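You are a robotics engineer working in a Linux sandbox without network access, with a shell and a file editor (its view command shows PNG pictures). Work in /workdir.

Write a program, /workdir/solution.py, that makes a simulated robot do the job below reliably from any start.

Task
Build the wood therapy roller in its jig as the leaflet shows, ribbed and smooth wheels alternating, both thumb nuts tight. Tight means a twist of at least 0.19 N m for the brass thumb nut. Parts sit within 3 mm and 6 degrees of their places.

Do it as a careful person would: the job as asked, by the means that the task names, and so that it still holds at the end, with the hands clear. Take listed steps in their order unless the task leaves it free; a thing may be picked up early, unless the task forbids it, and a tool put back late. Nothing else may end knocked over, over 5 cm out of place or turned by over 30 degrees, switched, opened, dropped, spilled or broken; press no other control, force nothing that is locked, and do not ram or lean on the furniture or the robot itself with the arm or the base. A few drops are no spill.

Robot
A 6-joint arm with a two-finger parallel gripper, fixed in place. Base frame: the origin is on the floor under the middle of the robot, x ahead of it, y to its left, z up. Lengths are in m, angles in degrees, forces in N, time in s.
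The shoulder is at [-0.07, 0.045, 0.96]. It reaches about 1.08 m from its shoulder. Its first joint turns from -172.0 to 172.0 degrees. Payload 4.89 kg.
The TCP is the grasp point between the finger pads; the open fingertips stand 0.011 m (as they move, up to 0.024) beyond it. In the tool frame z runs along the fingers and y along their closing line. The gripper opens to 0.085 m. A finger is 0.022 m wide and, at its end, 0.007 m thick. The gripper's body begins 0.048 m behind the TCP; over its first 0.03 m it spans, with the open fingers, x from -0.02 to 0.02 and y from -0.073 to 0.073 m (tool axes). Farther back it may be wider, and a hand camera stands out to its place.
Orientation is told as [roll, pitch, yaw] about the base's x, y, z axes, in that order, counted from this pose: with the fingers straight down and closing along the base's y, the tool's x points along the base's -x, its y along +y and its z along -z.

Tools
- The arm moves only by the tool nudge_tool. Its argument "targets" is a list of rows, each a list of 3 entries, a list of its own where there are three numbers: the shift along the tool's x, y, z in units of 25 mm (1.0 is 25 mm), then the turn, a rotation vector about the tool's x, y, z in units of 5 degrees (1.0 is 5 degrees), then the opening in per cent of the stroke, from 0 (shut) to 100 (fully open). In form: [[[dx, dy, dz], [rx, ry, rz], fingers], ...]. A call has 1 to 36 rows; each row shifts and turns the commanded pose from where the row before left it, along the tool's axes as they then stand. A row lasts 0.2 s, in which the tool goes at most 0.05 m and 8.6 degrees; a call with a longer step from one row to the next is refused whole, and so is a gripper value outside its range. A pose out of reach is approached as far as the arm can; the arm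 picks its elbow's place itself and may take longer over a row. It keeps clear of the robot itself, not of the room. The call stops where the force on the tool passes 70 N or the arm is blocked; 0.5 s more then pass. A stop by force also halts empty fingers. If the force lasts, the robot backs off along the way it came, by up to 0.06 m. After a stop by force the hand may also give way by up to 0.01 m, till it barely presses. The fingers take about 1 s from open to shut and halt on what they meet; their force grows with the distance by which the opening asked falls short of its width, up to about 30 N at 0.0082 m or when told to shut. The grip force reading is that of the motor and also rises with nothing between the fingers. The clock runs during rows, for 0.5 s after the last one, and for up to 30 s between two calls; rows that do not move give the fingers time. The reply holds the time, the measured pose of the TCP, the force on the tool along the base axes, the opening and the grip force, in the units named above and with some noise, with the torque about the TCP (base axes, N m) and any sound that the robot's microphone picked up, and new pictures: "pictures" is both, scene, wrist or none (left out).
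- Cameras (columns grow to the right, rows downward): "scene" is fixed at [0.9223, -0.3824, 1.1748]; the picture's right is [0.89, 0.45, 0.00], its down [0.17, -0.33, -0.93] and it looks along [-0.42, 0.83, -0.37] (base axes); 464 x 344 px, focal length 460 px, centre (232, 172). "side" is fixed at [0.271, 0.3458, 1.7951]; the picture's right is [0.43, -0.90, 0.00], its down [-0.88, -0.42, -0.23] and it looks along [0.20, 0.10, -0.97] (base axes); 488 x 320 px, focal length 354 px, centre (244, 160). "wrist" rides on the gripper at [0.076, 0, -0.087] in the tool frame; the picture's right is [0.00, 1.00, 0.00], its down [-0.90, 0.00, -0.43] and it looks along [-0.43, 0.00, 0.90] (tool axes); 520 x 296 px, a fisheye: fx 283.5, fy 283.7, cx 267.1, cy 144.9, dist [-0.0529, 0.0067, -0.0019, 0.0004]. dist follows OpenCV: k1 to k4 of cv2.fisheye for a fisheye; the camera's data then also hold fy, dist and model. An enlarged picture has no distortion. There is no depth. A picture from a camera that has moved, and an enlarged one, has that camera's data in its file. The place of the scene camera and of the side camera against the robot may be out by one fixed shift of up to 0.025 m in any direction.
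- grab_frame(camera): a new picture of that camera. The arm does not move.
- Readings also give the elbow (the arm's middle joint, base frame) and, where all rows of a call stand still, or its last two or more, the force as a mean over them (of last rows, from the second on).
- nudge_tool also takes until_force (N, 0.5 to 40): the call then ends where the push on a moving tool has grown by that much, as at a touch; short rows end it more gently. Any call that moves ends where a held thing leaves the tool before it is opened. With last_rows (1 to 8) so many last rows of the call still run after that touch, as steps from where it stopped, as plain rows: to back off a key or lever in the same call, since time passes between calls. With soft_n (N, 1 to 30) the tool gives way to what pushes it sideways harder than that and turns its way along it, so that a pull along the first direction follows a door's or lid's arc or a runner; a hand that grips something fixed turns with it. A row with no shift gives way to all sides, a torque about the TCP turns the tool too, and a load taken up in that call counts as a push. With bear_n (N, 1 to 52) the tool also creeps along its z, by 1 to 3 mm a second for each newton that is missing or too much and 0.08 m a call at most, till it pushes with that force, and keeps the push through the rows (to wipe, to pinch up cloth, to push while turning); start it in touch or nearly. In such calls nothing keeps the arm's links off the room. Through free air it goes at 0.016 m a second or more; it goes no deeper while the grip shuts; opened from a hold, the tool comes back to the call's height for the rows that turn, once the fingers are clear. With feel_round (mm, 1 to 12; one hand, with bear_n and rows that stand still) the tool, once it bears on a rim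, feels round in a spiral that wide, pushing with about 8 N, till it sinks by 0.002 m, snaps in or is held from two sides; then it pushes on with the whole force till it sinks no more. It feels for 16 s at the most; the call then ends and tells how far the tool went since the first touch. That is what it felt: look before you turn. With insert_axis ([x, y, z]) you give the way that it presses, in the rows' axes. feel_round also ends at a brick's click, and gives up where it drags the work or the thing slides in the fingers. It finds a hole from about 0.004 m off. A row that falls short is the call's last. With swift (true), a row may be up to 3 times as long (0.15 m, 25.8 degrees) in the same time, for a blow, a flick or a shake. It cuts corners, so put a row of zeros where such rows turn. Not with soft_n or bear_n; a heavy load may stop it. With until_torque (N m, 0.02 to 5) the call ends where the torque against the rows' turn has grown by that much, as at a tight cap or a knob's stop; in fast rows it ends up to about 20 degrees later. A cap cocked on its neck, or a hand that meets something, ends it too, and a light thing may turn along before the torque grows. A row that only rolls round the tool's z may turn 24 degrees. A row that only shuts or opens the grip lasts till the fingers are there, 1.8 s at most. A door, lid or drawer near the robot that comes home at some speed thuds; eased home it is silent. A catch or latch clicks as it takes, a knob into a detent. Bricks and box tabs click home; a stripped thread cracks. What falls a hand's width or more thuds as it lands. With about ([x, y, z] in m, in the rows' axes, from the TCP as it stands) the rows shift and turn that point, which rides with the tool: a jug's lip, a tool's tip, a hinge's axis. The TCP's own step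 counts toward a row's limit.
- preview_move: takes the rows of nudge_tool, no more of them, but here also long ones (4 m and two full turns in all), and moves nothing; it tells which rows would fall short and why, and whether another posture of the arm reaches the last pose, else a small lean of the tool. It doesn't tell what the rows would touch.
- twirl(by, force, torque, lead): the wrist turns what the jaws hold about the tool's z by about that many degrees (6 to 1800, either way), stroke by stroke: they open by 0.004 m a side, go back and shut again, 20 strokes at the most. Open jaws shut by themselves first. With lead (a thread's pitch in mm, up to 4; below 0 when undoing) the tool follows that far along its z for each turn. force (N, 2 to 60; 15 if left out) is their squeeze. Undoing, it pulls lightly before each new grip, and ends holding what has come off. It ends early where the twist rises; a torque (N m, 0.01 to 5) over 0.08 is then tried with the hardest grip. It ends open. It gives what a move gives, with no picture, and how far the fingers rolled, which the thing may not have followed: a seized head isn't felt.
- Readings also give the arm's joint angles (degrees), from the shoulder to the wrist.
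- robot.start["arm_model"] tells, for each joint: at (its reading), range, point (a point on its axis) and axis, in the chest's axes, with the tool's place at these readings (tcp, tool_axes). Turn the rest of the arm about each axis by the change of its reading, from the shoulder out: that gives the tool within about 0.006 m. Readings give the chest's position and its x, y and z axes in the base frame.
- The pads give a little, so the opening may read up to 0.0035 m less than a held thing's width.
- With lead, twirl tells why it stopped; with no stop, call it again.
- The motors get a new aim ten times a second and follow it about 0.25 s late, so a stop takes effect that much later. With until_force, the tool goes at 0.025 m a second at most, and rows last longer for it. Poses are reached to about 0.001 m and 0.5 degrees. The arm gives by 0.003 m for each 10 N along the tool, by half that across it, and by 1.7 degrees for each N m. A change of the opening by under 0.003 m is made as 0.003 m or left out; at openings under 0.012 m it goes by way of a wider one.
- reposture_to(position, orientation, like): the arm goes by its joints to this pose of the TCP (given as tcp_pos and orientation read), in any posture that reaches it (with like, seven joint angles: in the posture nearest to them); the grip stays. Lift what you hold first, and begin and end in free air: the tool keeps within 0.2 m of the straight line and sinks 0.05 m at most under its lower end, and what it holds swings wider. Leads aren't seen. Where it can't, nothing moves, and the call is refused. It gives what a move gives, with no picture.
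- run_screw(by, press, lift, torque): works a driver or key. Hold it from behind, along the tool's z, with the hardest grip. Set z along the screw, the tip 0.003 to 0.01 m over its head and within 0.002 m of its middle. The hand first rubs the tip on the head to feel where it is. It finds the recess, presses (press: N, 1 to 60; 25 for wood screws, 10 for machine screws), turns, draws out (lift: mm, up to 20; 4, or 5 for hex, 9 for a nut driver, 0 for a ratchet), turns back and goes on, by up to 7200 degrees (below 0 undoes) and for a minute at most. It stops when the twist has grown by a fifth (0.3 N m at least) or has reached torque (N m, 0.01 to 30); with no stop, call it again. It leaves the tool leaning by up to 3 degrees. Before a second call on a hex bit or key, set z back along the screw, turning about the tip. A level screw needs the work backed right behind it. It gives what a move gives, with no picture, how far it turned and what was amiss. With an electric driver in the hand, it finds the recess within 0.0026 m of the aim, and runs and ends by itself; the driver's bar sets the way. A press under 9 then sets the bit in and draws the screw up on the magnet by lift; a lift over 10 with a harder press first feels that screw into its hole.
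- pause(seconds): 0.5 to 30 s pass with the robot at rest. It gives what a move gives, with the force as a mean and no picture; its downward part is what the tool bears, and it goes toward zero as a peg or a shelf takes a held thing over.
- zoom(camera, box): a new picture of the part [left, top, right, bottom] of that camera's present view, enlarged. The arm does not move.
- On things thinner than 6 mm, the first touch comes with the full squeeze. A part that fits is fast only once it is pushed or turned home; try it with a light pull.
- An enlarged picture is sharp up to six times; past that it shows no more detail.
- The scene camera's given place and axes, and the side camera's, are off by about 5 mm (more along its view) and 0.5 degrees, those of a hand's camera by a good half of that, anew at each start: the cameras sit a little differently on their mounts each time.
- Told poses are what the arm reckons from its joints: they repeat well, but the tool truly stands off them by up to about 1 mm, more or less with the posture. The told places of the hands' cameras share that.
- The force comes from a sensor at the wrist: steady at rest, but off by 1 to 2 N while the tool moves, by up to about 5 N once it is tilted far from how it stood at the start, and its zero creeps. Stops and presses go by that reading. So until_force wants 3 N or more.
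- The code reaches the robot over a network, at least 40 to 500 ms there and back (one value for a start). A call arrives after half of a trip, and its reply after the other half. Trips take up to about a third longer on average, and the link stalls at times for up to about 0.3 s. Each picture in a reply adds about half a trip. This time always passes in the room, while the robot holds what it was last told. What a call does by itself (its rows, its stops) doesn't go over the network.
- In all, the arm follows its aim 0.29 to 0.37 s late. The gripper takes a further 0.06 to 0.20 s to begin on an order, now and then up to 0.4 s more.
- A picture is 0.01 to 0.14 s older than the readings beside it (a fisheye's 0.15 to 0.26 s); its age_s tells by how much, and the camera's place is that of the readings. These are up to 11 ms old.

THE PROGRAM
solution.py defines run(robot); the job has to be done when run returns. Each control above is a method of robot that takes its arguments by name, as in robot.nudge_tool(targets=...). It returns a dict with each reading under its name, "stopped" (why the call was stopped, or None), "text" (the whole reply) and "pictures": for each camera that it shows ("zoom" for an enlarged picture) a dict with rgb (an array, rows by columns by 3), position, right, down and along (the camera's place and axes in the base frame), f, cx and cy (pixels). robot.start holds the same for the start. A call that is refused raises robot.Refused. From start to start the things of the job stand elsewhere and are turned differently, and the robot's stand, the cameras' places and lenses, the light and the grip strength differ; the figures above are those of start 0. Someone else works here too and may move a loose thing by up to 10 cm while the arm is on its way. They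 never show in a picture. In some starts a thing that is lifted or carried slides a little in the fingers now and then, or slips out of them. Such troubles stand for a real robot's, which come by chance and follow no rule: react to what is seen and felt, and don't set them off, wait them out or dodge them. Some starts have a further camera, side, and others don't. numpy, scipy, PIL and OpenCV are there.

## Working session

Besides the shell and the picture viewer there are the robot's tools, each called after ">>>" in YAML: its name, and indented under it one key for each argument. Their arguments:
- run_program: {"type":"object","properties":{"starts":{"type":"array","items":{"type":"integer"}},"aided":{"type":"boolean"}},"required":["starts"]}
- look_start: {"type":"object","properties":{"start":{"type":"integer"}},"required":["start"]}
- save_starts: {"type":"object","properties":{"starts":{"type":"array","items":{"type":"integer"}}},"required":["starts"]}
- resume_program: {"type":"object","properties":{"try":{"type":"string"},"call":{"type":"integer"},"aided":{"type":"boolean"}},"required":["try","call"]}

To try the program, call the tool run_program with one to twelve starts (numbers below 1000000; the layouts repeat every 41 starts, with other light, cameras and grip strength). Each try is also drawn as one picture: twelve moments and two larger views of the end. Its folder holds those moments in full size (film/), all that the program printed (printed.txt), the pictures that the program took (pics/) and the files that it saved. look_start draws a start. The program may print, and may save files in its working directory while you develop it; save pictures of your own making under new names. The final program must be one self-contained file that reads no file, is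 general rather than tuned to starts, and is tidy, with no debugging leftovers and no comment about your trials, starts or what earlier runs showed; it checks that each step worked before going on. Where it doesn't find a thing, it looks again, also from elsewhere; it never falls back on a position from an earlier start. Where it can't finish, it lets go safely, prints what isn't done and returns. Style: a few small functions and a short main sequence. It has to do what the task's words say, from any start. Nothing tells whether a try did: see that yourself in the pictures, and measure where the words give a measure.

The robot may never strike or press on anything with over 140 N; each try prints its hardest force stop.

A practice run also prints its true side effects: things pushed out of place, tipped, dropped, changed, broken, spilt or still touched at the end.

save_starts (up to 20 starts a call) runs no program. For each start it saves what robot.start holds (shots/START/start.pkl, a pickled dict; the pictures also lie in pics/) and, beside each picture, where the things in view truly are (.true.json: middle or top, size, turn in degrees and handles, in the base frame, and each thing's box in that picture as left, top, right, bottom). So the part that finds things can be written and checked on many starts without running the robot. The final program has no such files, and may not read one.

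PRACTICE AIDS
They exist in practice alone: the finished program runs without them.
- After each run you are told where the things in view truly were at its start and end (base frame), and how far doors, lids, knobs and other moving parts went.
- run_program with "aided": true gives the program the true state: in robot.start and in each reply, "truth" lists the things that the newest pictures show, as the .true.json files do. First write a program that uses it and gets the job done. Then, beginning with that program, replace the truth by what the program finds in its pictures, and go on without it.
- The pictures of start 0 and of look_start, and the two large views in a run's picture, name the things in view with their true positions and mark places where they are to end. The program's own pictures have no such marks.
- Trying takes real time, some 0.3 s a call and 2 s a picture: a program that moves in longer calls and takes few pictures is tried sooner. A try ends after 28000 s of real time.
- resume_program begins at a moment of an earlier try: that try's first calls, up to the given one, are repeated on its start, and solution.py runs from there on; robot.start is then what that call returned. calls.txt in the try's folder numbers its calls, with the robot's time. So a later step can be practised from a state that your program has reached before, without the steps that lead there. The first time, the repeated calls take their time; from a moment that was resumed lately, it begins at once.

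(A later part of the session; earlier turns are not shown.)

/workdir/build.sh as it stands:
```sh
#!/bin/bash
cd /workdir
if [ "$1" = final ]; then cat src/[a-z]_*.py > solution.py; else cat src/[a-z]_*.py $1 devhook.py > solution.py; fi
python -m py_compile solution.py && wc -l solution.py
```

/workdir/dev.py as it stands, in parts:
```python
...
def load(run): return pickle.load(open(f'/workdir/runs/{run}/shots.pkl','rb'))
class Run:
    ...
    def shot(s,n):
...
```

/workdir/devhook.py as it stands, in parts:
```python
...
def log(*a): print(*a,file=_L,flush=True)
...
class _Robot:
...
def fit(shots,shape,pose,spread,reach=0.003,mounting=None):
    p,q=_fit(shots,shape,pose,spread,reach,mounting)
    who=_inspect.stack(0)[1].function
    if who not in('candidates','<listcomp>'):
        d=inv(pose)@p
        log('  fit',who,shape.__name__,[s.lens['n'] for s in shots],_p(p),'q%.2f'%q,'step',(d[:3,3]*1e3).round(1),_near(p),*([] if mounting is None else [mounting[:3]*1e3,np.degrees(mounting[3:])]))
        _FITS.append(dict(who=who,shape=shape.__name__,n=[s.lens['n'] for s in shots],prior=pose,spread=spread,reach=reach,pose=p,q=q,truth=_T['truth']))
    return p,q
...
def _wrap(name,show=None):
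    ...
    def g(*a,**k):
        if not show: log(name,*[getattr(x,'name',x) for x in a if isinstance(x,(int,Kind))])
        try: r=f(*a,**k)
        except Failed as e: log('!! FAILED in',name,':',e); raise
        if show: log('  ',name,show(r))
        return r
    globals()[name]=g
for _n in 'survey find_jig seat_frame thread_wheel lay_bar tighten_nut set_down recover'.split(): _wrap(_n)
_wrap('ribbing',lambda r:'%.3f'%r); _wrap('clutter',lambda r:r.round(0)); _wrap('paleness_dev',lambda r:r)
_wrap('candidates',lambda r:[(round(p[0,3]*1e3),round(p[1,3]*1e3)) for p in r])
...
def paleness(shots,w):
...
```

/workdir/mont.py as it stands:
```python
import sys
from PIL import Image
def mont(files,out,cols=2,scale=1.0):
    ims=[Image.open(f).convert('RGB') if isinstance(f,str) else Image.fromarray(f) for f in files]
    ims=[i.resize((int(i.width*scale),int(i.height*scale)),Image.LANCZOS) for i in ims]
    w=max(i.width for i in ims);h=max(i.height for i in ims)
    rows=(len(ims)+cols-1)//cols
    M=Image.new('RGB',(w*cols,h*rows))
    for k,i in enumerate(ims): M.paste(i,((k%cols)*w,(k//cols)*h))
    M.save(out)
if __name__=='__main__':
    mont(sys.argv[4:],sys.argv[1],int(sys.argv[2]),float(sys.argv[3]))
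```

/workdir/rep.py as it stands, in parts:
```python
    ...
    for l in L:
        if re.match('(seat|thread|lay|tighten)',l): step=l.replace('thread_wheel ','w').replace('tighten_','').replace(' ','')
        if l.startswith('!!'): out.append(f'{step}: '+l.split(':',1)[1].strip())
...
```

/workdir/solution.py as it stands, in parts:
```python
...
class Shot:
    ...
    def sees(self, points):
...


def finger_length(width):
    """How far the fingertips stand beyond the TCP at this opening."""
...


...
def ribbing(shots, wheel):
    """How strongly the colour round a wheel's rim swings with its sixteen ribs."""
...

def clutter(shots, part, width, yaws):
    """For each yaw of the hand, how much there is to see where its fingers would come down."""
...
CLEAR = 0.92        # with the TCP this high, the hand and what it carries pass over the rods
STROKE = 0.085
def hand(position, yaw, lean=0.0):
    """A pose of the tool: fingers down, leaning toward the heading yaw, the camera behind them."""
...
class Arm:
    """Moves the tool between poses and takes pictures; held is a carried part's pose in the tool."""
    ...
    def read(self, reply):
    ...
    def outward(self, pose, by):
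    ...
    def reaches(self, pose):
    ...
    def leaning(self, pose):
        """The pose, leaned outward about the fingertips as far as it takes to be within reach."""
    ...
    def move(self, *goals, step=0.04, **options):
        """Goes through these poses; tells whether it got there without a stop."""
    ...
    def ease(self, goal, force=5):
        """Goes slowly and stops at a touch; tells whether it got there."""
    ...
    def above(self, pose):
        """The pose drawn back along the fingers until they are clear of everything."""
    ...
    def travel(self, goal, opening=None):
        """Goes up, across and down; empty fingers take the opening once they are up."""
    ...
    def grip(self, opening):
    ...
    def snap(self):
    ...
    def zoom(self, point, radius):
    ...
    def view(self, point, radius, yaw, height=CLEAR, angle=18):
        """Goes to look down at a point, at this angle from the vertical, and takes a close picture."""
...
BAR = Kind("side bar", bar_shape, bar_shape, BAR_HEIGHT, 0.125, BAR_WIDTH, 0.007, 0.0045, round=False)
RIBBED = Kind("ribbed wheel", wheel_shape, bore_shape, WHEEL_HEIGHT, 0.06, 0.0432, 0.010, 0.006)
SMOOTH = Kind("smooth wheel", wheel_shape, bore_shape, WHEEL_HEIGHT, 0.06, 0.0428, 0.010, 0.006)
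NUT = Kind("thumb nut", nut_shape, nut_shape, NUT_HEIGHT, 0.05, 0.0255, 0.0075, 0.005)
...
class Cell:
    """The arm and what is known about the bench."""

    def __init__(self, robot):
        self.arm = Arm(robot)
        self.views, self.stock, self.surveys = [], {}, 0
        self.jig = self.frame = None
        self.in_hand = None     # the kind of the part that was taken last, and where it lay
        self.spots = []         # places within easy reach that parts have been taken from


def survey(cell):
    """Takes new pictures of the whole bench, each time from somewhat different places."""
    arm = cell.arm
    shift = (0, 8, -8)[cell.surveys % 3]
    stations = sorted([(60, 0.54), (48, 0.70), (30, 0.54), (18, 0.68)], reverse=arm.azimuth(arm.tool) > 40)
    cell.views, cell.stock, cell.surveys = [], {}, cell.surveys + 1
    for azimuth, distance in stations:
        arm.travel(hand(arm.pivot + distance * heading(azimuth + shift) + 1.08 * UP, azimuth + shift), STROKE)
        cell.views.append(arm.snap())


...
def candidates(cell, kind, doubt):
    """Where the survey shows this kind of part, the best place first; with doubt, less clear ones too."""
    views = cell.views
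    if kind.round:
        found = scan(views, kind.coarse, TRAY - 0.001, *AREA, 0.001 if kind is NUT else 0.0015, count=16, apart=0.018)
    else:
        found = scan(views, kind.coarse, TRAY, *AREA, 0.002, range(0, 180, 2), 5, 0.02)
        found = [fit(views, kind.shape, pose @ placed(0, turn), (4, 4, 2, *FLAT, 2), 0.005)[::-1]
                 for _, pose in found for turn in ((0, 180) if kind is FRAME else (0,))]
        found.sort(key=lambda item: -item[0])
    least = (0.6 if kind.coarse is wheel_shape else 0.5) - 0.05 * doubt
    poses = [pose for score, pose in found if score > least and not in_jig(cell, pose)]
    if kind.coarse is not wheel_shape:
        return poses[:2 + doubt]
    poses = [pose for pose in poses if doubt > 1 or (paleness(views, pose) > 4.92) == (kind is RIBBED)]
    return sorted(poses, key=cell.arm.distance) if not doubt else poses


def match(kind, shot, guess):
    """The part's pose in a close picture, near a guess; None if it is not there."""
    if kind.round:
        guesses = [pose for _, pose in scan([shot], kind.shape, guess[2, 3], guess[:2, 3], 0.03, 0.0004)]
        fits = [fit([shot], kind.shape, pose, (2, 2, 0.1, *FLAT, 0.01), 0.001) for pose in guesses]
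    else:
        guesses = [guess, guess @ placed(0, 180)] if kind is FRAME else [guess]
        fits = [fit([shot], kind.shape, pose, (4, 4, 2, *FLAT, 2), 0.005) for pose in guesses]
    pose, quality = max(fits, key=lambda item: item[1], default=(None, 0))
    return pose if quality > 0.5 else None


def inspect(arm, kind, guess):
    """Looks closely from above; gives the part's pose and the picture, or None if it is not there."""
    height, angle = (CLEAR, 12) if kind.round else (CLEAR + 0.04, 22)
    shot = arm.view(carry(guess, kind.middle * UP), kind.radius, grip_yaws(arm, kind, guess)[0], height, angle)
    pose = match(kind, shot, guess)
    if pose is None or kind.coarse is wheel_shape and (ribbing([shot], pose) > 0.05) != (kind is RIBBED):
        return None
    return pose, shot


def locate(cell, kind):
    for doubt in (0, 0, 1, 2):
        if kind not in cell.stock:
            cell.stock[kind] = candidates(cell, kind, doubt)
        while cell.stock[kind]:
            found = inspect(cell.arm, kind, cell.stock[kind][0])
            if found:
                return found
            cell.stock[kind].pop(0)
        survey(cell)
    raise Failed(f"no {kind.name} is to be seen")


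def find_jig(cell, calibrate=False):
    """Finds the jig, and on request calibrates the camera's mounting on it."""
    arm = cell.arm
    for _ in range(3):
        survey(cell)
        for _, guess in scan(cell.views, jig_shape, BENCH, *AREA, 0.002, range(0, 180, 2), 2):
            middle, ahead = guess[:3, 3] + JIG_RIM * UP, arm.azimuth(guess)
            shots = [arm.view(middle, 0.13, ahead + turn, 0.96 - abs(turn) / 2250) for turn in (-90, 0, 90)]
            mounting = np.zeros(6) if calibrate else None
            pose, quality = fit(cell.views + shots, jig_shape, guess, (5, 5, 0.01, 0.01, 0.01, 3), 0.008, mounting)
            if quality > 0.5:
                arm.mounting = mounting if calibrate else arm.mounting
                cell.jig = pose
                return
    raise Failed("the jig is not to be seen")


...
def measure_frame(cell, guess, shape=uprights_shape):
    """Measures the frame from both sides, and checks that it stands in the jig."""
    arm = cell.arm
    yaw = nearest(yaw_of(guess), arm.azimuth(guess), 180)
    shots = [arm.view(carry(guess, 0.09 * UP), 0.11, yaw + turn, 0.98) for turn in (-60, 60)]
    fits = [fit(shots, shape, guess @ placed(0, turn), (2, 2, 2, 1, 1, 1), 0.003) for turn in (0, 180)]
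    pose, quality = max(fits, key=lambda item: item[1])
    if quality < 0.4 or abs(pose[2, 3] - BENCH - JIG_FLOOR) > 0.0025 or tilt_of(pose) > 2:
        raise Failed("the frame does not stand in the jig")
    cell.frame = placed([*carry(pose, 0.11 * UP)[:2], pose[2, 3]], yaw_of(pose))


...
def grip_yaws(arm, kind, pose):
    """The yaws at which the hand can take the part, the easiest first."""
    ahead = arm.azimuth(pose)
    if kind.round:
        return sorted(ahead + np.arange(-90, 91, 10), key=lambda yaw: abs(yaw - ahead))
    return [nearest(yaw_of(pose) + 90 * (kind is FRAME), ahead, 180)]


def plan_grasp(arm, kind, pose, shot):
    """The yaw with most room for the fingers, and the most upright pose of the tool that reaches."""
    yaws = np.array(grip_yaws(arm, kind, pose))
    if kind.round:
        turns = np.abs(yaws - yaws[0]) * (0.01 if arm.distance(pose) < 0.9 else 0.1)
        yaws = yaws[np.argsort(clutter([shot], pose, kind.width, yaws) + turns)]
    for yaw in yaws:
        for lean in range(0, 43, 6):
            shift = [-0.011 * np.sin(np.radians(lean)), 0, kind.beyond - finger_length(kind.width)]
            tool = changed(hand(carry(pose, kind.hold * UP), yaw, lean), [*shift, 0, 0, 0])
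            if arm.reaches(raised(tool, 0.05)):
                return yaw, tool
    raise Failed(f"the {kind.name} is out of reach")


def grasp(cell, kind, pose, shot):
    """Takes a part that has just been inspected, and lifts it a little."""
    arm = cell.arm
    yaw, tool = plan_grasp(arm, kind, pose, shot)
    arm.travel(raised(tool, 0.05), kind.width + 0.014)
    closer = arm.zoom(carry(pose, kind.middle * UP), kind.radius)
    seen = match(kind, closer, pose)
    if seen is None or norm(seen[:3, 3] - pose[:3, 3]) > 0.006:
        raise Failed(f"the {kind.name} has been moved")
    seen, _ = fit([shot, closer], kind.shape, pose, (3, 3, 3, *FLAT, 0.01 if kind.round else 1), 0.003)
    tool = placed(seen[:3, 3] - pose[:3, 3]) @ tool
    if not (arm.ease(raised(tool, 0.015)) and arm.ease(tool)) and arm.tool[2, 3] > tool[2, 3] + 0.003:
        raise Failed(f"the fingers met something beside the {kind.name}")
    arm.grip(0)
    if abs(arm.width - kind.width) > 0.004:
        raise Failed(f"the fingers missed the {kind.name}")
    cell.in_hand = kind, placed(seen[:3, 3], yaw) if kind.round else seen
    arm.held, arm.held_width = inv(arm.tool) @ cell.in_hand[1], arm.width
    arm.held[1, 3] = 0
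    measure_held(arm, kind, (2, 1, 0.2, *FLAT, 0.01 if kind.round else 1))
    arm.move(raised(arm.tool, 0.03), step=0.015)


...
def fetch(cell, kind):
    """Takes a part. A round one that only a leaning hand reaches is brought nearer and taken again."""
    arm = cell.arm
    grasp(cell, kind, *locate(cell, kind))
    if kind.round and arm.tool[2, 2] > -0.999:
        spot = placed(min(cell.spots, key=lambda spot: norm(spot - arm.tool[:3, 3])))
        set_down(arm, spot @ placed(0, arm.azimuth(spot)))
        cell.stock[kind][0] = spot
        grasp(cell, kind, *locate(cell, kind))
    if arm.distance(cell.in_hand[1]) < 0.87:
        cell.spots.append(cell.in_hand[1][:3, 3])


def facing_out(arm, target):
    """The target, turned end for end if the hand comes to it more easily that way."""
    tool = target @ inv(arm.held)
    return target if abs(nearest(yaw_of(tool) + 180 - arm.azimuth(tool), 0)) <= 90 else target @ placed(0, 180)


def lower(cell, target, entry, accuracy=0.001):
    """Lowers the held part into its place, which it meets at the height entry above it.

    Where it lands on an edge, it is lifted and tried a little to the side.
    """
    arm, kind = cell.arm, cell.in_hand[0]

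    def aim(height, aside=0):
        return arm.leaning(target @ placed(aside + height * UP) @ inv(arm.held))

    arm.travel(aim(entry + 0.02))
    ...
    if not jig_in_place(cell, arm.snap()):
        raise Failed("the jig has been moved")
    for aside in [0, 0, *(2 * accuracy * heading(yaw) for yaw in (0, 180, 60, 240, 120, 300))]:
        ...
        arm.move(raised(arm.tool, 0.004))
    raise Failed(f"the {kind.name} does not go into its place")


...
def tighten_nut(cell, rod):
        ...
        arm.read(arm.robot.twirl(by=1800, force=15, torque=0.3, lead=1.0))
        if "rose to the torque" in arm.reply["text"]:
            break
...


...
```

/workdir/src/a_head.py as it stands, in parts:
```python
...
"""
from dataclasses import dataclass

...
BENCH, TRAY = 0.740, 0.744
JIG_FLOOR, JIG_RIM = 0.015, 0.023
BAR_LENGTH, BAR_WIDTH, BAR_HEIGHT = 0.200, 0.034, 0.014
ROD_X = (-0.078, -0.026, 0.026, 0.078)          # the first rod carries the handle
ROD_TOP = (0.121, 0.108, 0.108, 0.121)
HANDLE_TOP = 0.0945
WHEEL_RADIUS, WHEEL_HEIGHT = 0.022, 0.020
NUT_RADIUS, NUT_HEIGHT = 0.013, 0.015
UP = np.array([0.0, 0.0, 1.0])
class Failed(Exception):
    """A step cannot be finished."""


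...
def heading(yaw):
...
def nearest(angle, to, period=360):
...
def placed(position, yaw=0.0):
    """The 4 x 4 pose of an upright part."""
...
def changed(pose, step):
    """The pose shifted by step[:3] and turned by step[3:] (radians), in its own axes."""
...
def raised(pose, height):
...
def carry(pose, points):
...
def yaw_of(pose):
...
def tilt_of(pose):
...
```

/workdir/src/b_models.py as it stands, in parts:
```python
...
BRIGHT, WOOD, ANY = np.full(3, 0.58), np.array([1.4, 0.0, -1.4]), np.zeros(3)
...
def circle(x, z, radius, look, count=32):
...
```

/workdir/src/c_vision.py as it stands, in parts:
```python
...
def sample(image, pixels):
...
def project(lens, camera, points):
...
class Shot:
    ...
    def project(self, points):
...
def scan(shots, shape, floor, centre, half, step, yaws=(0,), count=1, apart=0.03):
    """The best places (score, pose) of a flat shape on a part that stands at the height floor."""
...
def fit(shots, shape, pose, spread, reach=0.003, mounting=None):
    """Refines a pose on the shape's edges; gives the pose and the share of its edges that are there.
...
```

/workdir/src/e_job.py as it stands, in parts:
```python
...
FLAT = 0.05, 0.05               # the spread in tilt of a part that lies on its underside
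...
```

```bash
cd /workdir; cat > t11.py <<'E'
from dev import *
for run in ('011_start3','011_start0','011_start10','011_start5'):
    R=Run(run); print(run); out=[]; J=[]
    for f in R.fits:
        if f['who']=='match' and f['shape']=='bore_shape':
            t=min(f['truth'],key=lambda t:norm(np.array(t['centre'][:2])-f['pose'][:2,3]))
            if 'ribbed' in t['name'] and len(out)>12: continue
            s=R.shot(f['n'][0]); g=f['prior']@placed([0.004,-0.003,0])
            r=scan([s],smooth_shape,g[2,3],g[:2,3],0.055,0.0008)
            if not r: out.append(t['name'][:3]+' none'); continue
            p,q=fit([s],smooth_shape,r[0][1],(2,2,.1,*FLAT,.01),0.003)
            out.append('%s %.2f %.2f %.1f'%(t['name'][:3],r[0][0],q,norm(p[:2,3]-t['centre'][:2])*1e3))
        if f['who']=='jig_in_place':
            s=R.shot(f['n'][0])
            J.append('%.2f/%.2f/%.2f'%tuple(fit([s],jig_shape,f['prior']@placed(d,y),(.7,.7,.3,*FLAT,.3),0.0015)[1] for d,y in (([0,0,0],0),([.03,.005,0],0),([.02,.02,0],10))))
    print('; '.join(out)); print('JIG',' '.join(J))
E
python t11.py
```

```text
011_start3
rib 0.36 0.29 2.1; rib 0.49 0.27 2.9; smo 0.99 1.00 0.9; smo 0.99 1.00 0.8; smo 0.73 0.79 0.3; smo 0.99 1.00 0.4; smo 0.76 0.85 0.3; rib 0.37 0.10 16.7; rib 0.49 0.42 2.0; smo 0.99 1.00 0.2; smo 0.71 0.88 0.6; rib 0.29 0.08 17.5; rib 0.43 0.31 0.9; smo 0.99 1.00 0.4; smo 0.72 0.85 0.6; smo 0.97 0.85 0.8; smo 0.90 0.79 0.2; smo 0.99 1.00 0.6; smo 0.88 0.75 0.5; smo 0.51 0.56 3.0; smo 0.54 0.29 7.8; smo 0.99 1.00 0.6; smo 0.83 0.79 0.4; smo 0.99 1.00 0.6; smo 0.75 0.88 0.4; smo 0.99 1.00 0.5; smo 0.99 1.00 0.9; smo 0.74 0.88 1.1
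JIG 0.58/0.05/0.06 0.51/0.07/0.06 0.53/0.06/0.06 0.72/0.06/0.07 0.55/0.05/0.08 0.75/0.02/0.08 0.49/0.10/0.06 0.52/0.07/0.12 0.66/0.05/0.06 0.47/0.07/0.06 0.47/0.08/0.06 0.62/0.08/0.04 0.57/0.09/0.05 0.63/0.04/0.10 0.43/0.06/0.05 0.44/0.07/0.13 0.52/0.11/0.09 0.55/0.09/0.06 0.54/0.07/0.09 0.04/0.18/0.05 0.55/0.08/0.05 0.03/0.16/0.04 0.55/0.06/0.08 0.05/0.03/0.02 0.56/0.05/0.07 0.04/0.01/0.03 0.56/0.07/0.08 0.01/0.05/0.02 0.56/0.08/0.07 0.01/0.02/0.03 0.54/0.09/0.05
011_start0
rib 0.38 0.31 3.8; rib 0.42 0.27 1.6; smo 0.99 0.92 1.4; smo 0.99 0.96 1.3; smo 0.99 0.79 1.6; smo 0.99 0.94 1.3; smo 0.99 0.81 0.9; smo 0.86 0.96 0.5; smo 0.69 0.62 0.8; smo 0.99 1.00 1.4; smo 0.99 1.00 1.3; smo 0.99 0.79 1.7; smo 0.99 0.90 1.2; smo 0.99 0.73 1.6; smo 0.99 0.90 1.0; smo 0.99 0.81 1.1; smo 0.99 0.90 1.6; smo 0.84 0.92 1.4; smo 0.99 0.88 1.3; smo 0.73 0.71 1.4; smo 0.99 0.83 1.5; smo 0.99 0.79 1.1; smo 0.99 0.81 1.7; smo 0.99 0.79 1.5; smo 0.99 0.81 1.6; smo 0.99 0.79 1.5; smo 0.99 0.88 1.3; smo 0.99 0.77 1.3; smo 0.67 0.79 1.1; smo 0.99 0.90 1.6; smo 0.99 0.77 1.3; smo 0.99 1.00 1.2; smo 0.99 0.81 1.0; smo 0.99 0.79 1.7; smo 0.99 0.77 1.5; smo 0.99 1.00 1.2; smo 0.99 0.85 1.5; smo 0.99 0.79 1.6; sid 0.38 0.15 86.8; sid 0.48 0.12 82.3; sid 0.37 0.10 86.5; sid 0.44 0.12 82.1; sid 0.38 0.08 86.1; sid 0.40 0.19 79.7; sid 0.37 0.08 86.7; sid 0.41 0.06 84.2; sid 0.35 0.10 85.1; sid 0.39 0.08 82.8; sid 0.35 0.10 87.1; sid 0.41 0.08 84.3
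JIG 0.69/0.02/0.05 0.50/0.12/0.08 0.44/0.09/0.08 0.50/0.09/0.11 0.47/0.08/0.09 0.46/0.08/0.07 0.50/0.10/0.08 0.47/0.05/0.09 0.63/0.05/0.04 0.64/0.03/0.05 0.62/0.05/0.04 0.62/0.03/0.05 0.64/0.04/0.06 0.63/0.06/0.07
011_start10
rib 0.36 0.33 0.7; rib 0.46 0.25 2.2; smo 0.98 1.00 1.4; smo 0.99 1.00 0.9; smo 0.76 1.00 0.9; rib 0.35 0.10 16.5; rib 0.49 0.33 1.3; smo 0.99 1.00 1.5; smo 0.77 0.92 0.8; smo 0.99 1.00 0.9; smo 0.74 0.92 0.8; rib 0.35 0.65 72.7; rib 0.44 0.08 15.4; smo 0.99 1.00 1.0; smo 0.88 1.00 1.3; smo 0.99 1.00 1.2; smo 0.87 0.98 1.4; smo 0.99 1.00 0.9; smo 0.88 0.98 1.0; smo 0.99 1.00 1.3; smo 0.99 1.00 1.2; smo 0.75 0.94 1.1; smo 0.99 1.00 0.8; smo 0.74 0.94 0.3; smo 0.99 1.00 1.5; smo 0.53 0.67 0.5; smo 0.52 0.23 6.5; smo 0.37 0.57 72.5; smo 0.55 0.42 1.5
JIG 0.51/0.02/0.08 0.51/0.07/0.07 0.51/0.07/0.08 0.53/0.06/0.08 0.56/0.09/0.05 0.69/0.07/0.08 0.48/0.07/0.10 0.56/0.04/0.07 0.59/0.06/0.08 0.73/0.06/0.07 0.68/0.06/0.10 0.72/0.06/0.07 0.69/0.07/0.09 0.72/0.06/0.08 0.72/0.06/0.07 0.72/0.08/0.06 0.66/0.05/0.12 0.72/0.07/0.06 0.72/0.07/0.05
011_start5
rib 0.39 0.44 63.0; rib 0.43 0.17 10.8; rib 0.40 0.33 63.2; rib 0.43 0.15 12.8; smo 0.99 0.88 0.6; smo 0.69 0.79 0.6; smo 0.99 0.94 0.7; smo 0.99 1.00 1.2; smo 0.72 0.75 0.9; smo 0.99 1.00 0.3; smo 0.78 0.77 0.4; smo 0.99 1.00 0.6; smo 0.73 0.77 0.8; smo 0.99 1.00 0.8; smo 0.99 0.81 0.0; smo 0.99 0.94 0.8; smo 0.85 0.88 1.1
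JIG 0.49/0.03/0.06 0.55/0.07/0.08 0.71/0.08/0.05 0.49/0.03/0.06 0.54/0.09/0.06 0.74/0.07/0.05 0.58/0.07/0.07 0.74/0.07/0.07 0.55/0.09/0.06 0.74/0.07/0.05 0.56/0.08/0.06 0.74/0.08/0.07 0.62/0.07/0.07 0.70/0.10/0.08 0.72/0.09/0.07 0.69/0.08/0.05 0.69/0.09/0.06 0.71/0.07/0.06 0.68/0.09/0.04 0.65/0.07/0.06 0.69/0.09/0.09 0.67/0.05/0.06 0.67/0.09/0.07 0.67/0.04/0.09 0.64/0.08/0.06
```

```bash
cd /workdir; cat > t12.py <<'E'
from dev import *
pos=[];neg=[]
for run in ('011_start3','011_start0','011_start10','011_start5'):
    R=Run(run); k=0
    for f in R.fits:
        if f['who']=='thread_wheel':
            s=R.shot(f['n'][0]); F=f['pose']; layer,rod=k//3,k%3+1; k+=1
            w=lambda L,r:F@placed([ROD_X[r],0,BAR_HEIGHT+L*.02])
            if (layer+rod)%2: pos.append((s,w(layer,rod)))
            else: neg+= [(s,w(layer,rod)),(s,w(layer+1,rod))]
            if layer==0 and rod<3: neg.append((s,w(0,rod+1)))
def rib(s,w,r,z,mode):
    ring=sample(s.colour,s.project(carry(w,np.array([circle(0,z,x,ANY,192)[:,:3] for x in r]))))[...].mean((0,2))
    if mode==0:
        F=np.abs(np.fft.rfft(ring)); return F[16]/np.mean(F[[12,13,14,18,19,20]])
    seg=ring.reshape(16,12); seg=seg-seg.mean(1,keepdims=True)
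    c=np.fft.rfft(ring-np.convolve(np.tile(ring,3),np.ones(12)/12,'same')[192:384])
    z=np.fft.rfft((ring-np.convolve(np.tile(ring,3),np.ones(12)/12,'same')[192:384]).reshape(16,12),axis=1)[:,1]
    return abs(np.mean(z/(abs(z)+0.1)))
for mode in (0,1):
  for z in (0.016,0.018,0.02):
    for r in ((0.018,),(0.019,),(0.02,),(0.021,),(0.018,0.019,0.02,0.021)):
        P=np.sort([rib(s,w,r,z,mode) for s,w in pos]); N=np.sort([rib(s,w,r,z,mode) for s,w in neg])
        print(mode,z,r,P[:3],np.median(P).round(2),N[-3:])
E
python t12.py
```

```text
0 0.016 (0.018,) [2.31 2.64 2.77] 4.18 [2.28 2.32 3.7 ]
0 0.016 (0.019,) [2.46 2.79 2.97] 4.94 [2.14 2.63 2.83]
0 0.016 (0.02,) [1.72 1.85 2.04] 3.55 [2.39 2.41 2.57]
0 0.016 (0.021,) [1.44 1.56 1.63] 1.86 [1.69 1.76 1.81]
0 0.016 (0.018, 0.019, 0.02, 0.021) [2.12 2.16 2.23] 3.9 [2.43 2.69 2.82]
0 0.018 (0.018,) [2.99 3.09 4.04] 4.89 [2.26 2.47 2.5 ]
0 0.018 (0.019,) [2.79 2.86 3.36] 5.85 [2.57 3.49 3.85]
0 0.018 (0.02,) [1.95 2.02 2.29] 3.49 [2.18 2.23 2.46]
0 0.018 (0.021,) [1.33 1.61 1.73] 2.2 [1.57 1.78 1.83]
0 0.018 (0.018, 0.019, 0.02, 0.021) [2.35 2.36 3.44] 4.04 [2.47 2.52 2.57]
0 0.02 (0.018,) [2.04 2.04 2.29] 4.02 [2.03 2.28 3.12]
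0 0.02 (0.019,) [1.85 1.95 2.01] 3.99 [2.69 3.98 4.62]
0 0.02 (0.02,) [1.32 1.46 1.94] 3.5 [2.01 2.38 2.48]
0 0.02 (0.021,) [1.18 1.31 1.51] 2.31 [1.82 1.85 2.07]
0 0.02 (0.018, 0.019, 0.02, 0.021) [1.62 2.01 2.17] 4.12 [2.15 2.28 2.31]
1 0.016 (0.018,) [0.39 0.49 0.49] 0.55 [0.35 0.4  0.42]
1 0.016 (0.019,) [0.38 0.49 0.49] 0.59 [0.33 0.53 0.54]
1 0.016 (0.02,) [0.29 0.29 0.32] 0.49 [0.45 0.47 0.48]
1 0.016 (0.021,) [0.14 0.16 0.17] 0.3 [0.29 0.29 0.38]
1 0.016 (0.018, 0.019, 0.02, 0.021) [0.31 0.33 0.34] 0.48 [0.35 0.36 0.41]
1 0.018 (0.018,) [0.55 0.56 0.57] 0.62 [0.35 0.39 0.41]
1 0.018 (0.019,) [0.45 0.54 0.57] 0.67 [0.4  0.58 0.58]
1 0.018 (0.02,) [0.32 0.35 0.45] 0.51 [0.41 0.43 0.46]
1 0.018 (0.021,) [0.24 0.27 0.31] 0.35 [0.29 0.32 0.38]
1 0.018 (0.018, 0.019, 0.02, 0.021) [0.41 0.43 0.5 ] 0.58 [0.33 0.36 0.42]
1 0.02 (0.018,) [0.37 0.41 0.44] 0.55 [0.31 0.32 0.34]
1 0.02 (0.019,) [0.41 0.42 0.45] 0.63 [0.42 0.59 0.61]
1 0.02 (0.02,) [0.37 0.4  0.42] 0.55 [0.34 0.39 0.41]
1 0.02 (0.021,) [0.25 0.29 0.3 ] 0.37 [0.31 0.31 0.38]
1 0.02 (0.018, 0.019, 0.02, 0.021) [0.42 0.44 0.46] 0.6 [0.33 0.36 0.41]
```

```bash
cd /workdir; ls shots | tr '\n' ' '; ls shots/3 shots/3/pics; python - <<'E'
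import json,glob,numpy as np
from numpy.linalg import norm
for s in range(20):
    T={}
    for f in glob.glob(f'shots/{s}/pics/*.true.json'):
        d=json.load(open(f)); d=d if isinstance(d,list) else d.get('things',d)
        for t in d: T[(t['name'],tuple(t['centre']))]=t
    T=list(T.values())
    if s==3: print({t['name'] for t in T}); print(T[0])
    jig=[t for t in T if 'jig' in t['name']]
    if not jig: continue
    j=jig[0]; a=np.radians(j['yaw']); rods=np.array([np.array(j['centre'][:2])+x*np.array([np.cos(a),np.sin(a)]) for x in(-.078,-.026,.026,.078)])
    out={}
    for t in T:
        if 'jig' in t['name']: continue
        k=t['name'].split()[-1]; out[k]=min(out.get(k,9),norm(rods-t['centre'][:2],axis=1).min())
    print(s,len(T),{k:round(v,3) for k,v in out.items()})
E
```

```text
0 1 10 11 12 13 14 15 16 17 18 19 2 3 4 5 6 7 8 9 shots/3:
pics
start.pkl

shots/3/pics:
000_scene.json
000_scene.png
000_scene.true.json
000_side.json
000_side.png
000_side.true.json
000_wrist.json
000_wrist.png
000_wrist.true.json
0 16 {'frame': np.float64(0.193), 'bar': np.float64(0.251), 'wheel': np.float64(0.169), 'nut': np.float64(0.319)}
1 16 {'frame': np.float64(0.159), 'bar': np.float64(0.223), 'wheel': np.float64(0.115), 'nut': np.float64(0.275)}
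2 16 {'frame': np.float64(0.17), 'bar': np.float64(0.235), 'wheel': np.float64(0.143), 'nut': np.float64(0.293)}
{'roller jig', 'roller frame', 'smooth dark wheel', 'brass thumb nut', 'side bar', 'ribbed pale wheel'}
{'name': 'roller jig', 'centre': [0.685, 0.466, 0.751], 'size': [0.26, 0.1, 0.023], 'yaw': 70.0, 'tilt': 0, 'foot_top_z': [0.74, 0.763], 'box': [141, 186, 271, 220]}
3 16 {'frame': np.float64(0.247), 'bar': np.float64(0.311), 'wheel': np.float64(0.128), 'nut': np.float64(0.364)}
4 16 {'frame': np.float64(0.221), 'bar': np.float64(0.286), 'wheel': np.float64(0.176), 'nut': np.float64(0.347)}
5 16 {'frame': np.float64(0.199), 'bar': np.float64(0.264), 'wheel': np.float64(0.17), 'nut': np.float64(0.324)}
6 16 {'frame': np.float64(0.178), 'bar': np.float64(0.241), 'wheel': np.float64(0.12), 'nut': np.float64(0.291)}
7 16 {'frame': np.float64(0.2), 'bar': np.float64(0.265), 'wheel': np.float64(0.175), 'nut': np.float64(0.316)}
8 16 {'frame': np.float64(0.273), 'bar': np.float64(0.336), 'wheel': np.float64(0.11), 'nut': np.float64(0.38)}
9 16 {'frame': np.float64(0.226), 'bar': np.float64(0.285), 'wheel': np.float64(0.143), 'nut': np.float64(0.353)}
10 16 {'frame': np.float64(0.214), 'bar': np.float64(0.263), 'wheel': np.float64(0.172), 'nut': np.float64(0.289)}
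11 16 {'frame': np.float64(0.199), 'bar': np.float64(0.264), 'wheel': np.float64(0.206), 'nut': np.float64(0.322)}
12 16 {'frame': np.float64(0.257), 'bar': np.float64(0.321), 'wheel': np.float64(0.167), 'nut': np.float64(0.37)}
13 16 {'frame': np.float64(0.178), 'bar': np.float64(0.243), 'wheel': np.float64(0.214), 'nut': np.float64(0.305)}
14 16 {'frame': np.float64(0.169), 'bar': np.float64(0.233), 'wheel': np.float64(0.146), 'nut': np.float64(0.297)}
15 16 {'frame': np.float64(0.202), 'bar': np.float64(0.268), 'wheel': np.float64(0.143), 'nut': np.float64(0.325)}
16 16 {'frame': np.float64(0.201), 'bar': np.float64(0.261), 'wheel': np.float64(0.151), 'nut': np.float64(0.299)}
17 16 {'frame': np.float64(0.253), 'bar': np.float64(0.318), 'wheel': np.float64(0.162), 'nut': np.float64(0.377)}
18 16 {'frame': np.float64(0.258), 'bar': np.float64(0.322), 'wheel': np.float64(0.188), 'nut': np.float64(0.382)}
19 16 {'frame': np.float64(0.243), 'bar': np.float64(0.307), 'wheel': np.float64(0.158), 'nut': np.float64(0.366)}
```

```bash
cd /workdir; cp -r src tmp/src_v1; cat > src/e_job.py <<'E'


# ---------------------------------------------------------------- finding parts

@dataclass(frozen=True)
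class Kind:
    name: str
    coarse: object      # its shape for a search from afar
    shape: object       # its shape from close by
    middle: float       # the height that a close picture of it is aimed at
    radius: float       # how much such a picture has to show
    width: float        # between the fingers
    hold: float         # where the pads press, above its underside
    beyond: float       # how far the fingertips reach past that
    round: bool = True


FRAME = Kind("frame", wooden_base_shape, frame_shape, 0.04, 0.125, 0.060, 0.092, 0.014, round=False)
BAR = Kind("side bar", bar_shape, bar_shape, BAR_HEIGHT, 0.125, BAR_WIDTH, 0.007, 0.0045, round=False)
RIBBED = Kind("ribbed wheel", wheel_shape, bore_shape, WHEEL_HEIGHT, 0.06, 0.0432, 0.010, 0.006)
SMOOTH = Kind("smooth wheel", wheel_shape, smooth_shape, WHEEL_HEIGHT, 0.06, 0.0428, 0.010, 0.006)
NUT = Kind("thumb nut", nut_shape, nut_shape, NUT_HEIGHT, 0.05, 0.0255, 0.0075, 0.005)

AREA = (0.65, 0.45), 0.5        # the middle and half the side of the square that is searched
FLAT = 0.05, 0.05               # the spread in tilt of a part that lies on its underside


class Cell:
    """The arm and what is known about the bench."""

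    def __init__(self, robot):
        self.arm = Arm(robot)
        self.views, self.stock, self.surveys = [], {}, 0
        self.jig = self.frame = None
        self.origin = None      # where the part that was taken last lay
        self.spots = []         # places within easy reach that parts have been taken from
        self.blocked = []       # poses of the tool that it could not come down to


def survey(cell):
    """Takes new pictures of the whole bench, each time from somewhat different places."""
    arm = cell.arm
    shift = (0, 8, -8)[cell.surveys % 3]
    stations = sorted([(60, 0.54), (48, 0.70), (30, 0.54), (18, 0.68)], reverse=arm.azimuth(arm.tool) > 40)
    cell.views, cell.stock, cell.surveys = [], {}, cell.surveys + 1
    for azimuth, distance in stations:
        arm.travel(hand(arm.pivot + distance * heading(azimuth + shift) + 1.08 * UP, azimuth + shift), STROKE)
        cell.views.append(arm.snap())


def over_jig(cell, point, margin=0.0):
    x, y, _ = carry(inv(cell.jig), point)
    return abs(x) < 0.11 + margin and abs(y) < 0.025 + margin


def candidates(cell, kind, doubt):
    """Where the survey shows this kind of part, the best place first; with doubt, less clear ones too."""
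    views = cell.views
    if kind.round:
        step = 0.001 if kind is NUT else 0.0015
        found = scan(views, kind.coarse, TRAY - 0.001, *AREA, step, count=16, apart=0.018)
    else:
        found = scan(views, kind.coarse, TRAY, *AREA, 0.002, range(0, 180, 2), 5, 0.02)
        found = [fit(views, kind.shape, pose @ placed(0, turn), (4, 4, 2, *FLAT, 2), 0.005)[::-1]
                 for _, pose in found for turn in ((0, 180) if kind is FRAME else (0,))]
        found.sort(key=lambda item: -item[0])
    least = (0.6 if kind.coarse is wheel_shape else 0.5) - 0.05 * doubt
    poses = [pose for score, pose in found if score > least and not over_jig(cell, pose[:3, 3])]
    if kind.coarse is not wheel_shape:
        return poses[:2 + doubt]
    poses = [pose for pose in poses if doubt > 1 or (paleness(views, pose) > 4.92) == (kind is RIBBED)]
    return poses if doubt else sorted(poses, key=cell.arm.distance)


def match(kind, shot, guess):
    """The part's pose in a close picture, near a guess; None if it is not there."""
    if kind.round:
        found = scan([shot], kind.shape, guess[2, 3], guess[:2, 3], 0.036, 0.0008 if kind is SMOOTH else 0.0004)
        fits = [fit([shot], kind.shape, pose, (2, 2, 2, *FLAT, 0.01), 0.002) for _, pose in found]
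    else:
        guesses = [guess, guess @ placed(0, 180)] if kind is FRAME else [guess]
        fits = [fit([shot], kind.shape, pose, (4, 4, 2, *FLAT, 2), 0.005) for pose in guesses]
    pose, quality = max(fits, key=lambda item: item[1], default=(None, 0))
    return pose if quality > 0.5 else None


def inspect(arm, kind, guess):
    """Looks closely from above; gives the part's pose and the picture, or None if it is not there."""
    height, angle = (CLEAR, 12) if kind.round else (CLEAR + 0.04, 22)
    shot = arm.view(carry(guess, kind.middle * UP), kind.radius, grip_yaws(arm, kind, guess)[0], height, angle)
    pose = match(kind, shot, guess)
    if pose is None or kind.coarse is wheel_shape and (ribbing([shot], pose) > 0.05) != (kind is RIBBED):
        return None
    return pose, shot


def locate(cell, kind):
    for doubt in (0, 0, 0, 1, 2):
        if kind not in cell.stock:
            cell.stock[kind] = candidates(cell, kind, doubt)
        while cell.stock[kind]:
            found = inspect(cell.arm, kind, cell.stock[kind][0])
            if found:
                return found
            cell.stock[kind].pop(0)
        survey(cell)
    raise Hopeless(f"no {kind.name} is to be seen")


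def find_jig(cell):
    """Finds the jig; the first time, the camera's mounting is calibrated on it too."""
    arm = cell.arm
    for _ in range(3):
        survey(cell)
        for _, guess in scan(cell.views, jig_shape, BENCH, *AREA, 0.002, range(0, 180, 2), 2):
            middle, ahead = carry(guess, JIG_RIM * UP), arm.azimuth(guess)
            shots = [arm.view(middle, 0.13, ahead + turn, height) for turn, height in ((-90, CLEAR), (0, 0.96), (90, CLEAR))]
            mounting = np.zeros(6) if cell.jig is None else None
            pose, quality = fit(cell.views + shots, jig_shape, guess, (5, 5, 0.01, 0.01, 0.01, 3), 0.008, mounting)
            if quality > 0.45:
                cell.jig, arm.mounting = pose, arm.mounting if mounting is None else mounting
                return
    raise Hopeless("the jig is not to be seen")


def jig_in_place(cell, shot):
    return fit([shot], jig_shape, cell.jig, (0.7, 0.7, 0.3, *FLAT, 0.3), 0.0015)[1] > 0.22


def frame_views(cell, turns=(-60, 60)):
    yaw = nearest(yaw_of(cell.jig), cell.arm.azimuth(cell.jig), 180)
    return [cell.arm.view(carry(cell.jig, 0.105 * UP), 0.11, yaw + turn, 0.98) for turn in turns]


def measure_frame(cell):
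    """Measures the frame from both sides, and checks that it stands in the jig.

    The first time, its handle tells which way round it stands; later only the rods' tips show.
    """
    shots, seat = frame_views(cell), raised(cell.jig, JIG_FLOOR)
    if cell.frame is None:
        shape, turns = uprights_shape, (0, 180)
    else:
        shape, turns = tips_shape, (0 if seat[:3, 0] @ cell.frame[:3, 0] > 0 else 180,)
    fits = [fit(shots, shape, seat @ placed(0, turn), (2, 2, 2, 1, 1, 1), 0.003) for turn in turns]
    pose, quality = max(fits, key=lambda item: item[1])
    if quality < 0.4 or abs(pose[2, 3] - seat[2, 3]) > 0.0025 or tilt_of(pose) > 2:
        raise Failed("the frame does not stand in the jig")
    cell.frame = placed([*carry(pose, 0.11 * UP)[:2], pose[2, 3]], yaw_of(pose))


# ---------------------------------------------------------------- taking and placing parts

def grip_yaws(arm, kind, pose):
    """The yaws at which the hand can take the part, the easiest first."""
    ahead = arm.azimuth(pose)
    if kind.round:
        return sorted(ahead + np.arange(-90, 91, 10), key=lambda yaw: abs(yaw - ahead))
    return [nearest(yaw_of(pose) + 90 * (kind is FRAME), ahead, 180)]


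def hindered(cell, tool):
    """Whether the gripper's body or its camera would meet the frame, or something met before."""
    body = carry(tool, [[0, 0.06, -0.05], [0, -0.06, -0.05], [0.08, 0, -0.087]])
    return (any(over_jig(cell, point, 0.015) for point in body)
            or any(norm(carry(other, [0.08, 0, -0.087]) - body[2]) < 0.04 for other in cell.blocked))


def plan_grasp(cell, kind, pose, shot):
    """The yaw with most room for the hand, and the most upright pose of the tool that reaches."""
    arm = cell.arm
    yaws, hold = np.array(grip_yaws(arm, kind, pose)), carry(pose, kind.hold * UP)
    if kind.round:
        turns = np.abs(yaws - yaws[0]) * (0.01 if arm.distance(pose) < 0.9 else 0.1)
        hindrance = [100 * hindered(cell, hand(hold + 0.015 * UP, yaw)) for yaw in yaws]
        yaws = yaws[np.argsort(clutter([shot], pose, kind.width, yaws) + turns + hindrance)]
    for yaw in yaws:
        for lean in range(0, 43, 6):
            shift = [-0.011 * np.sin(np.radians(lean)), 0, kind.beyond - finger_length(kind.width)]
            tool = changed(hand(hold, yaw, lean), [*shift, 0, 0, 0])
            if arm.reaches(raised(tool, 0.05)):
                return yaw, tool
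    raise Failed(f"the {kind.name} is out of reach")


def grasp(cell, kind, pose, shot, yaw, tool):
    """Takes a part that has just been inspected, and lifts it a little."""
    arm, turn = cell.arm, 0.01 if kind.round else 1
    arm.travel(raised(tool, 0.05), kind.width + 0.014)
    closer = arm.zoom(carry(pose, kind.middle * UP), kind.radius)
    seen = match(kind, closer, pose)
    if seen is None or norm(seen[:3, 3] - pose[:3, 3]) > 0.006:
        raise Failed(f"the {kind.name} has been moved")
    seen, _ = fit([shot, closer], kind.shape, pose, (3, 3, 3, *FLAT, turn), 0.003)
    tool = placed(seen[:3, 3] - pose[:3, 3]) @ tool
    if not (arm.ease(raised(tool, 0.015)) and arm.ease(tool)) and arm.tool[2, 3] > tool[2, 3] + 0.003:
        cell.blocked.append(hand(tool[:3, 3], yaw))
        raise Failed(f"the hand met something beside the {kind.name}")
    arm.grip(0)
    if abs(arm.width - kind.width) > 0.005:
        raise Failed(f"the fingers missed the {kind.name}")
    cell.origin = placed(seen[:3, 3], yaw) if kind.round else seen
    arm.held, arm.held_width = inv(arm.tool) @ cell.origin, arm.width
    arm.held[1, 3] = 0
    measure_held(arm, kind, may_have_slid=False)
    arm.move(raised(arm.tool, 0.03), step=0.015)


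def measure_held(arm, kind, may_have_slid=True):
    """Measures how the part sits in the fingers. Its known height is given up only if it has slid."""
    shot = arm.zoom(carry(arm.tool @ arm.held, kind.middle * UP), 0.04 if kind.round else kind.radius)
    known, turn = shot.tool @ arm.held, 0.01 if kind.round else 1
    pose, quality = fit([shot], kind.shape, known, (2, 1, 0.2, *FLAT, turn), 0.002)
    if may_have_slid:
        spread = (5, 1, 5, *FLAT, turn) if kind.round else (4, 4, 6, 2, 2, 2)
        slid, likeness = max((fit([shot], kind.shape, raised(known, -drop), spread, 0.004) for drop in (0, 0.005)),
                             key=lambda item: item[1])
        if not kind.round or abs(slid[2, 3] - known[2, 3]) > 0.0018 and likeness >= quality:
            pose = slid
    arm.held = inv(shot.tool) @ pose


def release(arm):
    arm.grip(arm.held_width + 0.013)
    arm.move(raised(arm.tool, 0.025), arm.above(raised(arm.tool, 0.025)))


def set_down(arm, pose):
    arm.travel(raised(pose, 0.03) @ inv(arm.held))
    arm.ease(raised(pose, -0.006) @ inv(arm.held))
    release(arm)


def fetch(cell, kind):
    """Takes a part. A round one that only a leaning hand reaches is brought nearer and taken again."""
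    arm = cell.arm
    for _ in range(3):
        pose, shot = locate(cell, kind)
        yaw, tool = plan_grasp(cell, kind, pose, shot)
        if not kind.round or tool[2, 2] < -0.999:
            grasp(cell, kind, pose, shot, yaw, tool)
            if arm.distance(pose) < 0.87:
                cell.spots.append(placed(cell.origin[:3, 3], arm.azimuth(pose)))
            return
        survey(cell)
        spot = min(cell.spots, key=lambda spot: clutter(cell.views, spot, 0.03, (0, 60, 120)).sum()
                   + 10 * norm(spot[:3, 3] - pose[:3, 3]))
        cell.stock[kind] = [spot, pose]
        grasp(cell, kind, pose, shot, yaw, tool)
        set_down(arm, spot)
    raise Failed(f"the {kind.name} cannot be brought within reach")


def facing_out(arm, target):
    """The target, turned end for end if the hand comes to it more easily that way."""
    tool = target @ inv(arm.held)
    return target if abs(nearest(yaw_of(tool) + 180 - arm.azimuth(tool), 0)) <= 90 else target @ placed(0, 180)


def lower(cell, kind, target, entry, accuracy=0.001):
    """Lowers the held part into its place, which it meets at the height entry above it.

    Where it lands on an edge, it is lifted and tried a little to the side.
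    """
    arm = cell.arm
    target = facing_out(arm, target)

    def aim(height, aside=0):
        return arm.leaning(target @ placed(aside + height * UP) @ inv(arm.held))

    arm.travel(aim(entry + 0.025, 0.06 * heading(90) if kind is BAR else 0))
    if not jig_in_place(cell, arm.snap()):
        raise Failed("the jig has been moved")
    for number, aside in enumerate([0, 0, *(2 * accuracy * heading(yaw) for yaw in (0, 180, 60, 240, 120, 300))]):
        if number < 2:
            arm.move(aim(entry + 0.015))
            measure_held(arm, kind)
        for _ in range(3):
            goal = aim(entry + 0.004, aside)
            arm.ease(goal)
            if norm(arm.tool[:2, 3] - goal[:2, 3]) < accuracy:
                break
        with suppress(Failed):      # what slips out now falls into its place, as the step's check will tell
            arm.ease(aim(-0.003, aside), 6)
        if arm.held is None or (arm.tool @ arm.held)[2, 3] < target[2, 3] + 0.003:
            cell.stock.get(kind, [None]).pop(0)
            return
        arm.move(raised(arm.tool, 0.004))
    raise Failed(f"the {kind.name} does not go into its place")


# ---------------------------------------------------------------- the steps

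def seat_frame(cell):
    fetch(cell, FRAME)
    lower(cell, FRAME, raised(cell.jig, JIG_FLOOR), JIG_RIM - JIG_FLOOR)
    release(cell.arm)
    measure_frame(cell)


def wheel_on_top(cell, shot, kind, seat):
    """Whether the top of a stack has this kind's shade, judged against the jig's white rim."""
    rim = carry(cell.jig, [[x, y, JIG_RIM] for x in np.linspace(-0.1, 0.1, 21) for y in (-0.027, 0.027)])
    white = np.percentile(sample(shot.colour, shot.project(rim[shot.sees(rim)])).mean(-1), 70)
    shade = paleness([shot], seat) - white
    return shade > -0.9 if kind is RIBBED else shade < -0.65


def thread_wheel(cell, layer, rod):
    arm, kind = cell.arm, RIBBED if (layer + rod) % 2 else SMOOTH
    height = BAR_HEIGHT + layer * WHEEL_HEIGHT
    lowest = max(height, ROD_TOP[rod] - 0.062)      # any lower, and the rod would meet the gripper's body
    fetch(cell, kind)
    lower(cell, kind, cell.frame @ placed([ROD_X[rod], 0, lowest]), ROD_TOP[rod] - lowest)
    release(arm)
    shot = arm.zoom(carry(cell.frame, 0.1 * UP), 0.11)
    frame, quality = fit([shot], tips_shape, cell.frame, (1, 1, 0.1, *FLAT, 0.4), 0.0015)
    cell.frame = frame if quality > 0.4 else cell.frame
    seat = cell.frame @ placed([ROD_X[rod], 0, height])
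    if not (wheel_on_top(cell, shot, kind, seat) or any(wheel_on_top(cell, s, kind, seat) for s in frame_views(cell))):
        raise Failed(f"the {kind.name} is not on its rod")


def lay_bar(cell):
    seat = raised(cell.frame, HANDLE_TOP)
    fetch(cell, BAR)
    lower(cell, BAR, seat, ROD_TOP[0] - HANDLE_TOP)
    release(cell.arm)
    bar, quality = fit(frame_views(cell), bar_shape, seat, (2, 2, 3, 1, 1, 1), 0.004)
    if quality < 0.3 or bar[2, 3] > seat[2, 3] + 0.003:
        raise Failed("the side bar does not lie on the rods")


def run_down(arm, stud):
    """Turns the nut that sits on the stud until it is tight on the side bar."""
    seat = raised(stud, HANDLE_TOP + BAR_HEIGHT)
    for _ in range(8):
        arm.held = None
        arm.read(arm.robot.twirl(by=1800, force=15, torque=0.3, lead=1.0))
        tight = "rose to the torque" in arm.reply["text"]
        shot = arm.zoom(carry(seat, NUT_HEIGHT * UP), 0.04)
        nut, quality = max((fit([shot], nut_shape, raised(seat, height), (0.5, 0.5, 3, *FLAT, 0.01), 0.002)
                            for height in (0, 0.004, 0.008)), key=lambda item: item[1])
        if quality < 0.35:
            raise Failed("the thumb nut has come off its stud")
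        if tight and nut[2, 3] < seat[2, 3] + 0.002:
            return
    raise Hopeless("a thumb nut does not get tight")


def fit_nut(cell, rod):
    arm = cell.arm
    stud = cell.frame @ placed([ROD_X[rod], 0, 0])
    shots = [arm.view(carry(stud, ROD_TOP[rod] * UP), 0.03, arm.azimuth(stud) + turn) for turn in (70, -70)]
    stud, quality = fit(shots, stud_shape, stud, (2, 2, 0.5, *FLAT, 0.01), 0.002)
    if quality < 0.4:
        raise Failed("a stud is not where it was")
    fetch(cell, NUT)
    lower(cell, NUT, raised(stud, ROD_TOP[rod] - 0.005), 0.005, 0.0004)
    run_down(arm, stud)
    release(arm)


def let_go(cell):
    """Puts what is held back where it lay, and draws the hand up."""
    arm = cell.arm
    if arm.held is not None:
        set_down(arm, cell.origin)
    else:
        arm.grip(max(arm.opening, arm.width + 0.013))
        arm.move(arm.above(arm.tool))


def recover(cell):
    """Frees the hand, and makes sure again where the jig and the frame are."""
    let_go(cell)
    if not jig_in_place(cell, cell.arm.view(carry(cell.jig, JIG_RIM * UP), 0.13, cell.arm.azimuth(cell.jig), 0.96)):
        find_jig(cell)
    if cell.frame is not None:
        measure_frame(cell)


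def attempt(cell, step, *arguments):
    for tried in range(7):
        try:
            if tried:
                recover(cell)
            return step(cell, *arguments)
        except Failed as trouble:
            reason = trouble
    raise Hopeless(reason)


def run(robot):
    cell = Cell(robot)
    steps = [("the frame in the jig", seat_frame),
             *((f"wheel {layer + 1} on rod {rod}", thread_wheel, layer, rod) for layer in range(4) for rod in (1, 2, 3)),
             ("the side bar", lay_bar), ("the first thumb nut", fit_nut, 0), ("the second thumb nut", fit_nut, 3)]
    try:
        find_jig(cell)
        while steps:
            attempt(cell, *steps[0][1:])
            steps.pop(0)
    except (Failed, Hopeless, robot.Refused) as trouble:
        print(f"Stopped, because {trouble}. Not done: {', '.join(step[0] for step in steps)}.")
        with suppress(Failed, robot.Refused):
            let_go(cell)
    with suppress(Failed, robot.Refused):
        cell.arm.move(cell.arm.outward(raised(cell.arm.tool, 0.12), -0.1))
E
python - <<'E'
s=open('src/a_head.py').read()
s=s.replace("from dataclasses import","from contextlib import suppress\nfrom dataclasses import")
s=s.replace('''    """A step cannot be finished."""
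''','''    """A step went wrong, and is worth another try."""


class Hopeless(Exception):
    """The job cannot be finished."""
''')
open('src/a_head.py','w').write(s)
s=open('devhook.py').read()
s=s.replace("lay_bar tighten_nut set_down","lay_bar fit_nut set_down")
s=s.replace("if who not in('candidates','<listcomp>'):","if who in('<listcomp>','<genexpr>'): who=[f.function for f in _inspect.stack(0)[1:5] if f.function[0]!='<'][0]\n    if who not in('candidates',):")
s=s.replace("except Failed as e: log(","except (Failed,Hopeless) as e: log(")
s=s.replace("_wrap('paleness_dev',lambda r:r)","_wrap('wheel_on_top',lambda r:r)")
s=s.replace("_wrap('clutter',lambda r:r.round(0)); ","")
open('devhook.py','w').write(s)
s=open('rep.py').read()
s=s.replace("lay|tighten","lay|fit_nut").replace("'tighten_'","'fit_'")
open('rep.py','w').write(s)
E
grep -n "who" devhook.py; ./build.sh; python -m pyflakes solution.py 2>/dev/null | head; nproc
```

```text
28:    who=_inspect.stack(0)[1].function
29:    if who in('<listcomp>','<genexpr>'): who=[f.function for f in _inspect.stack(0)[1:5] if f.function[0]!='<'][0]
30:    if who not in('candidates',):
32:        log('  fit',who,shape.__name__,[s.lens['n'] for s in shots],_p(p),'q%.2f'%q,'step',(d[:3,3]*1e3).round(1),_near(p),*([] if mounting is None else [mounting[:3]*1e3,np.degrees(mounting[3:])]))
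33:        _FITS.append(dict(who=who,shape=shape.__name__,n=[s.lens['n'] for s in shots],prior=pose,spread=spread,reach=reach,pose=p,q=q,truth=_T['truth']))
990 solution.py
2
```

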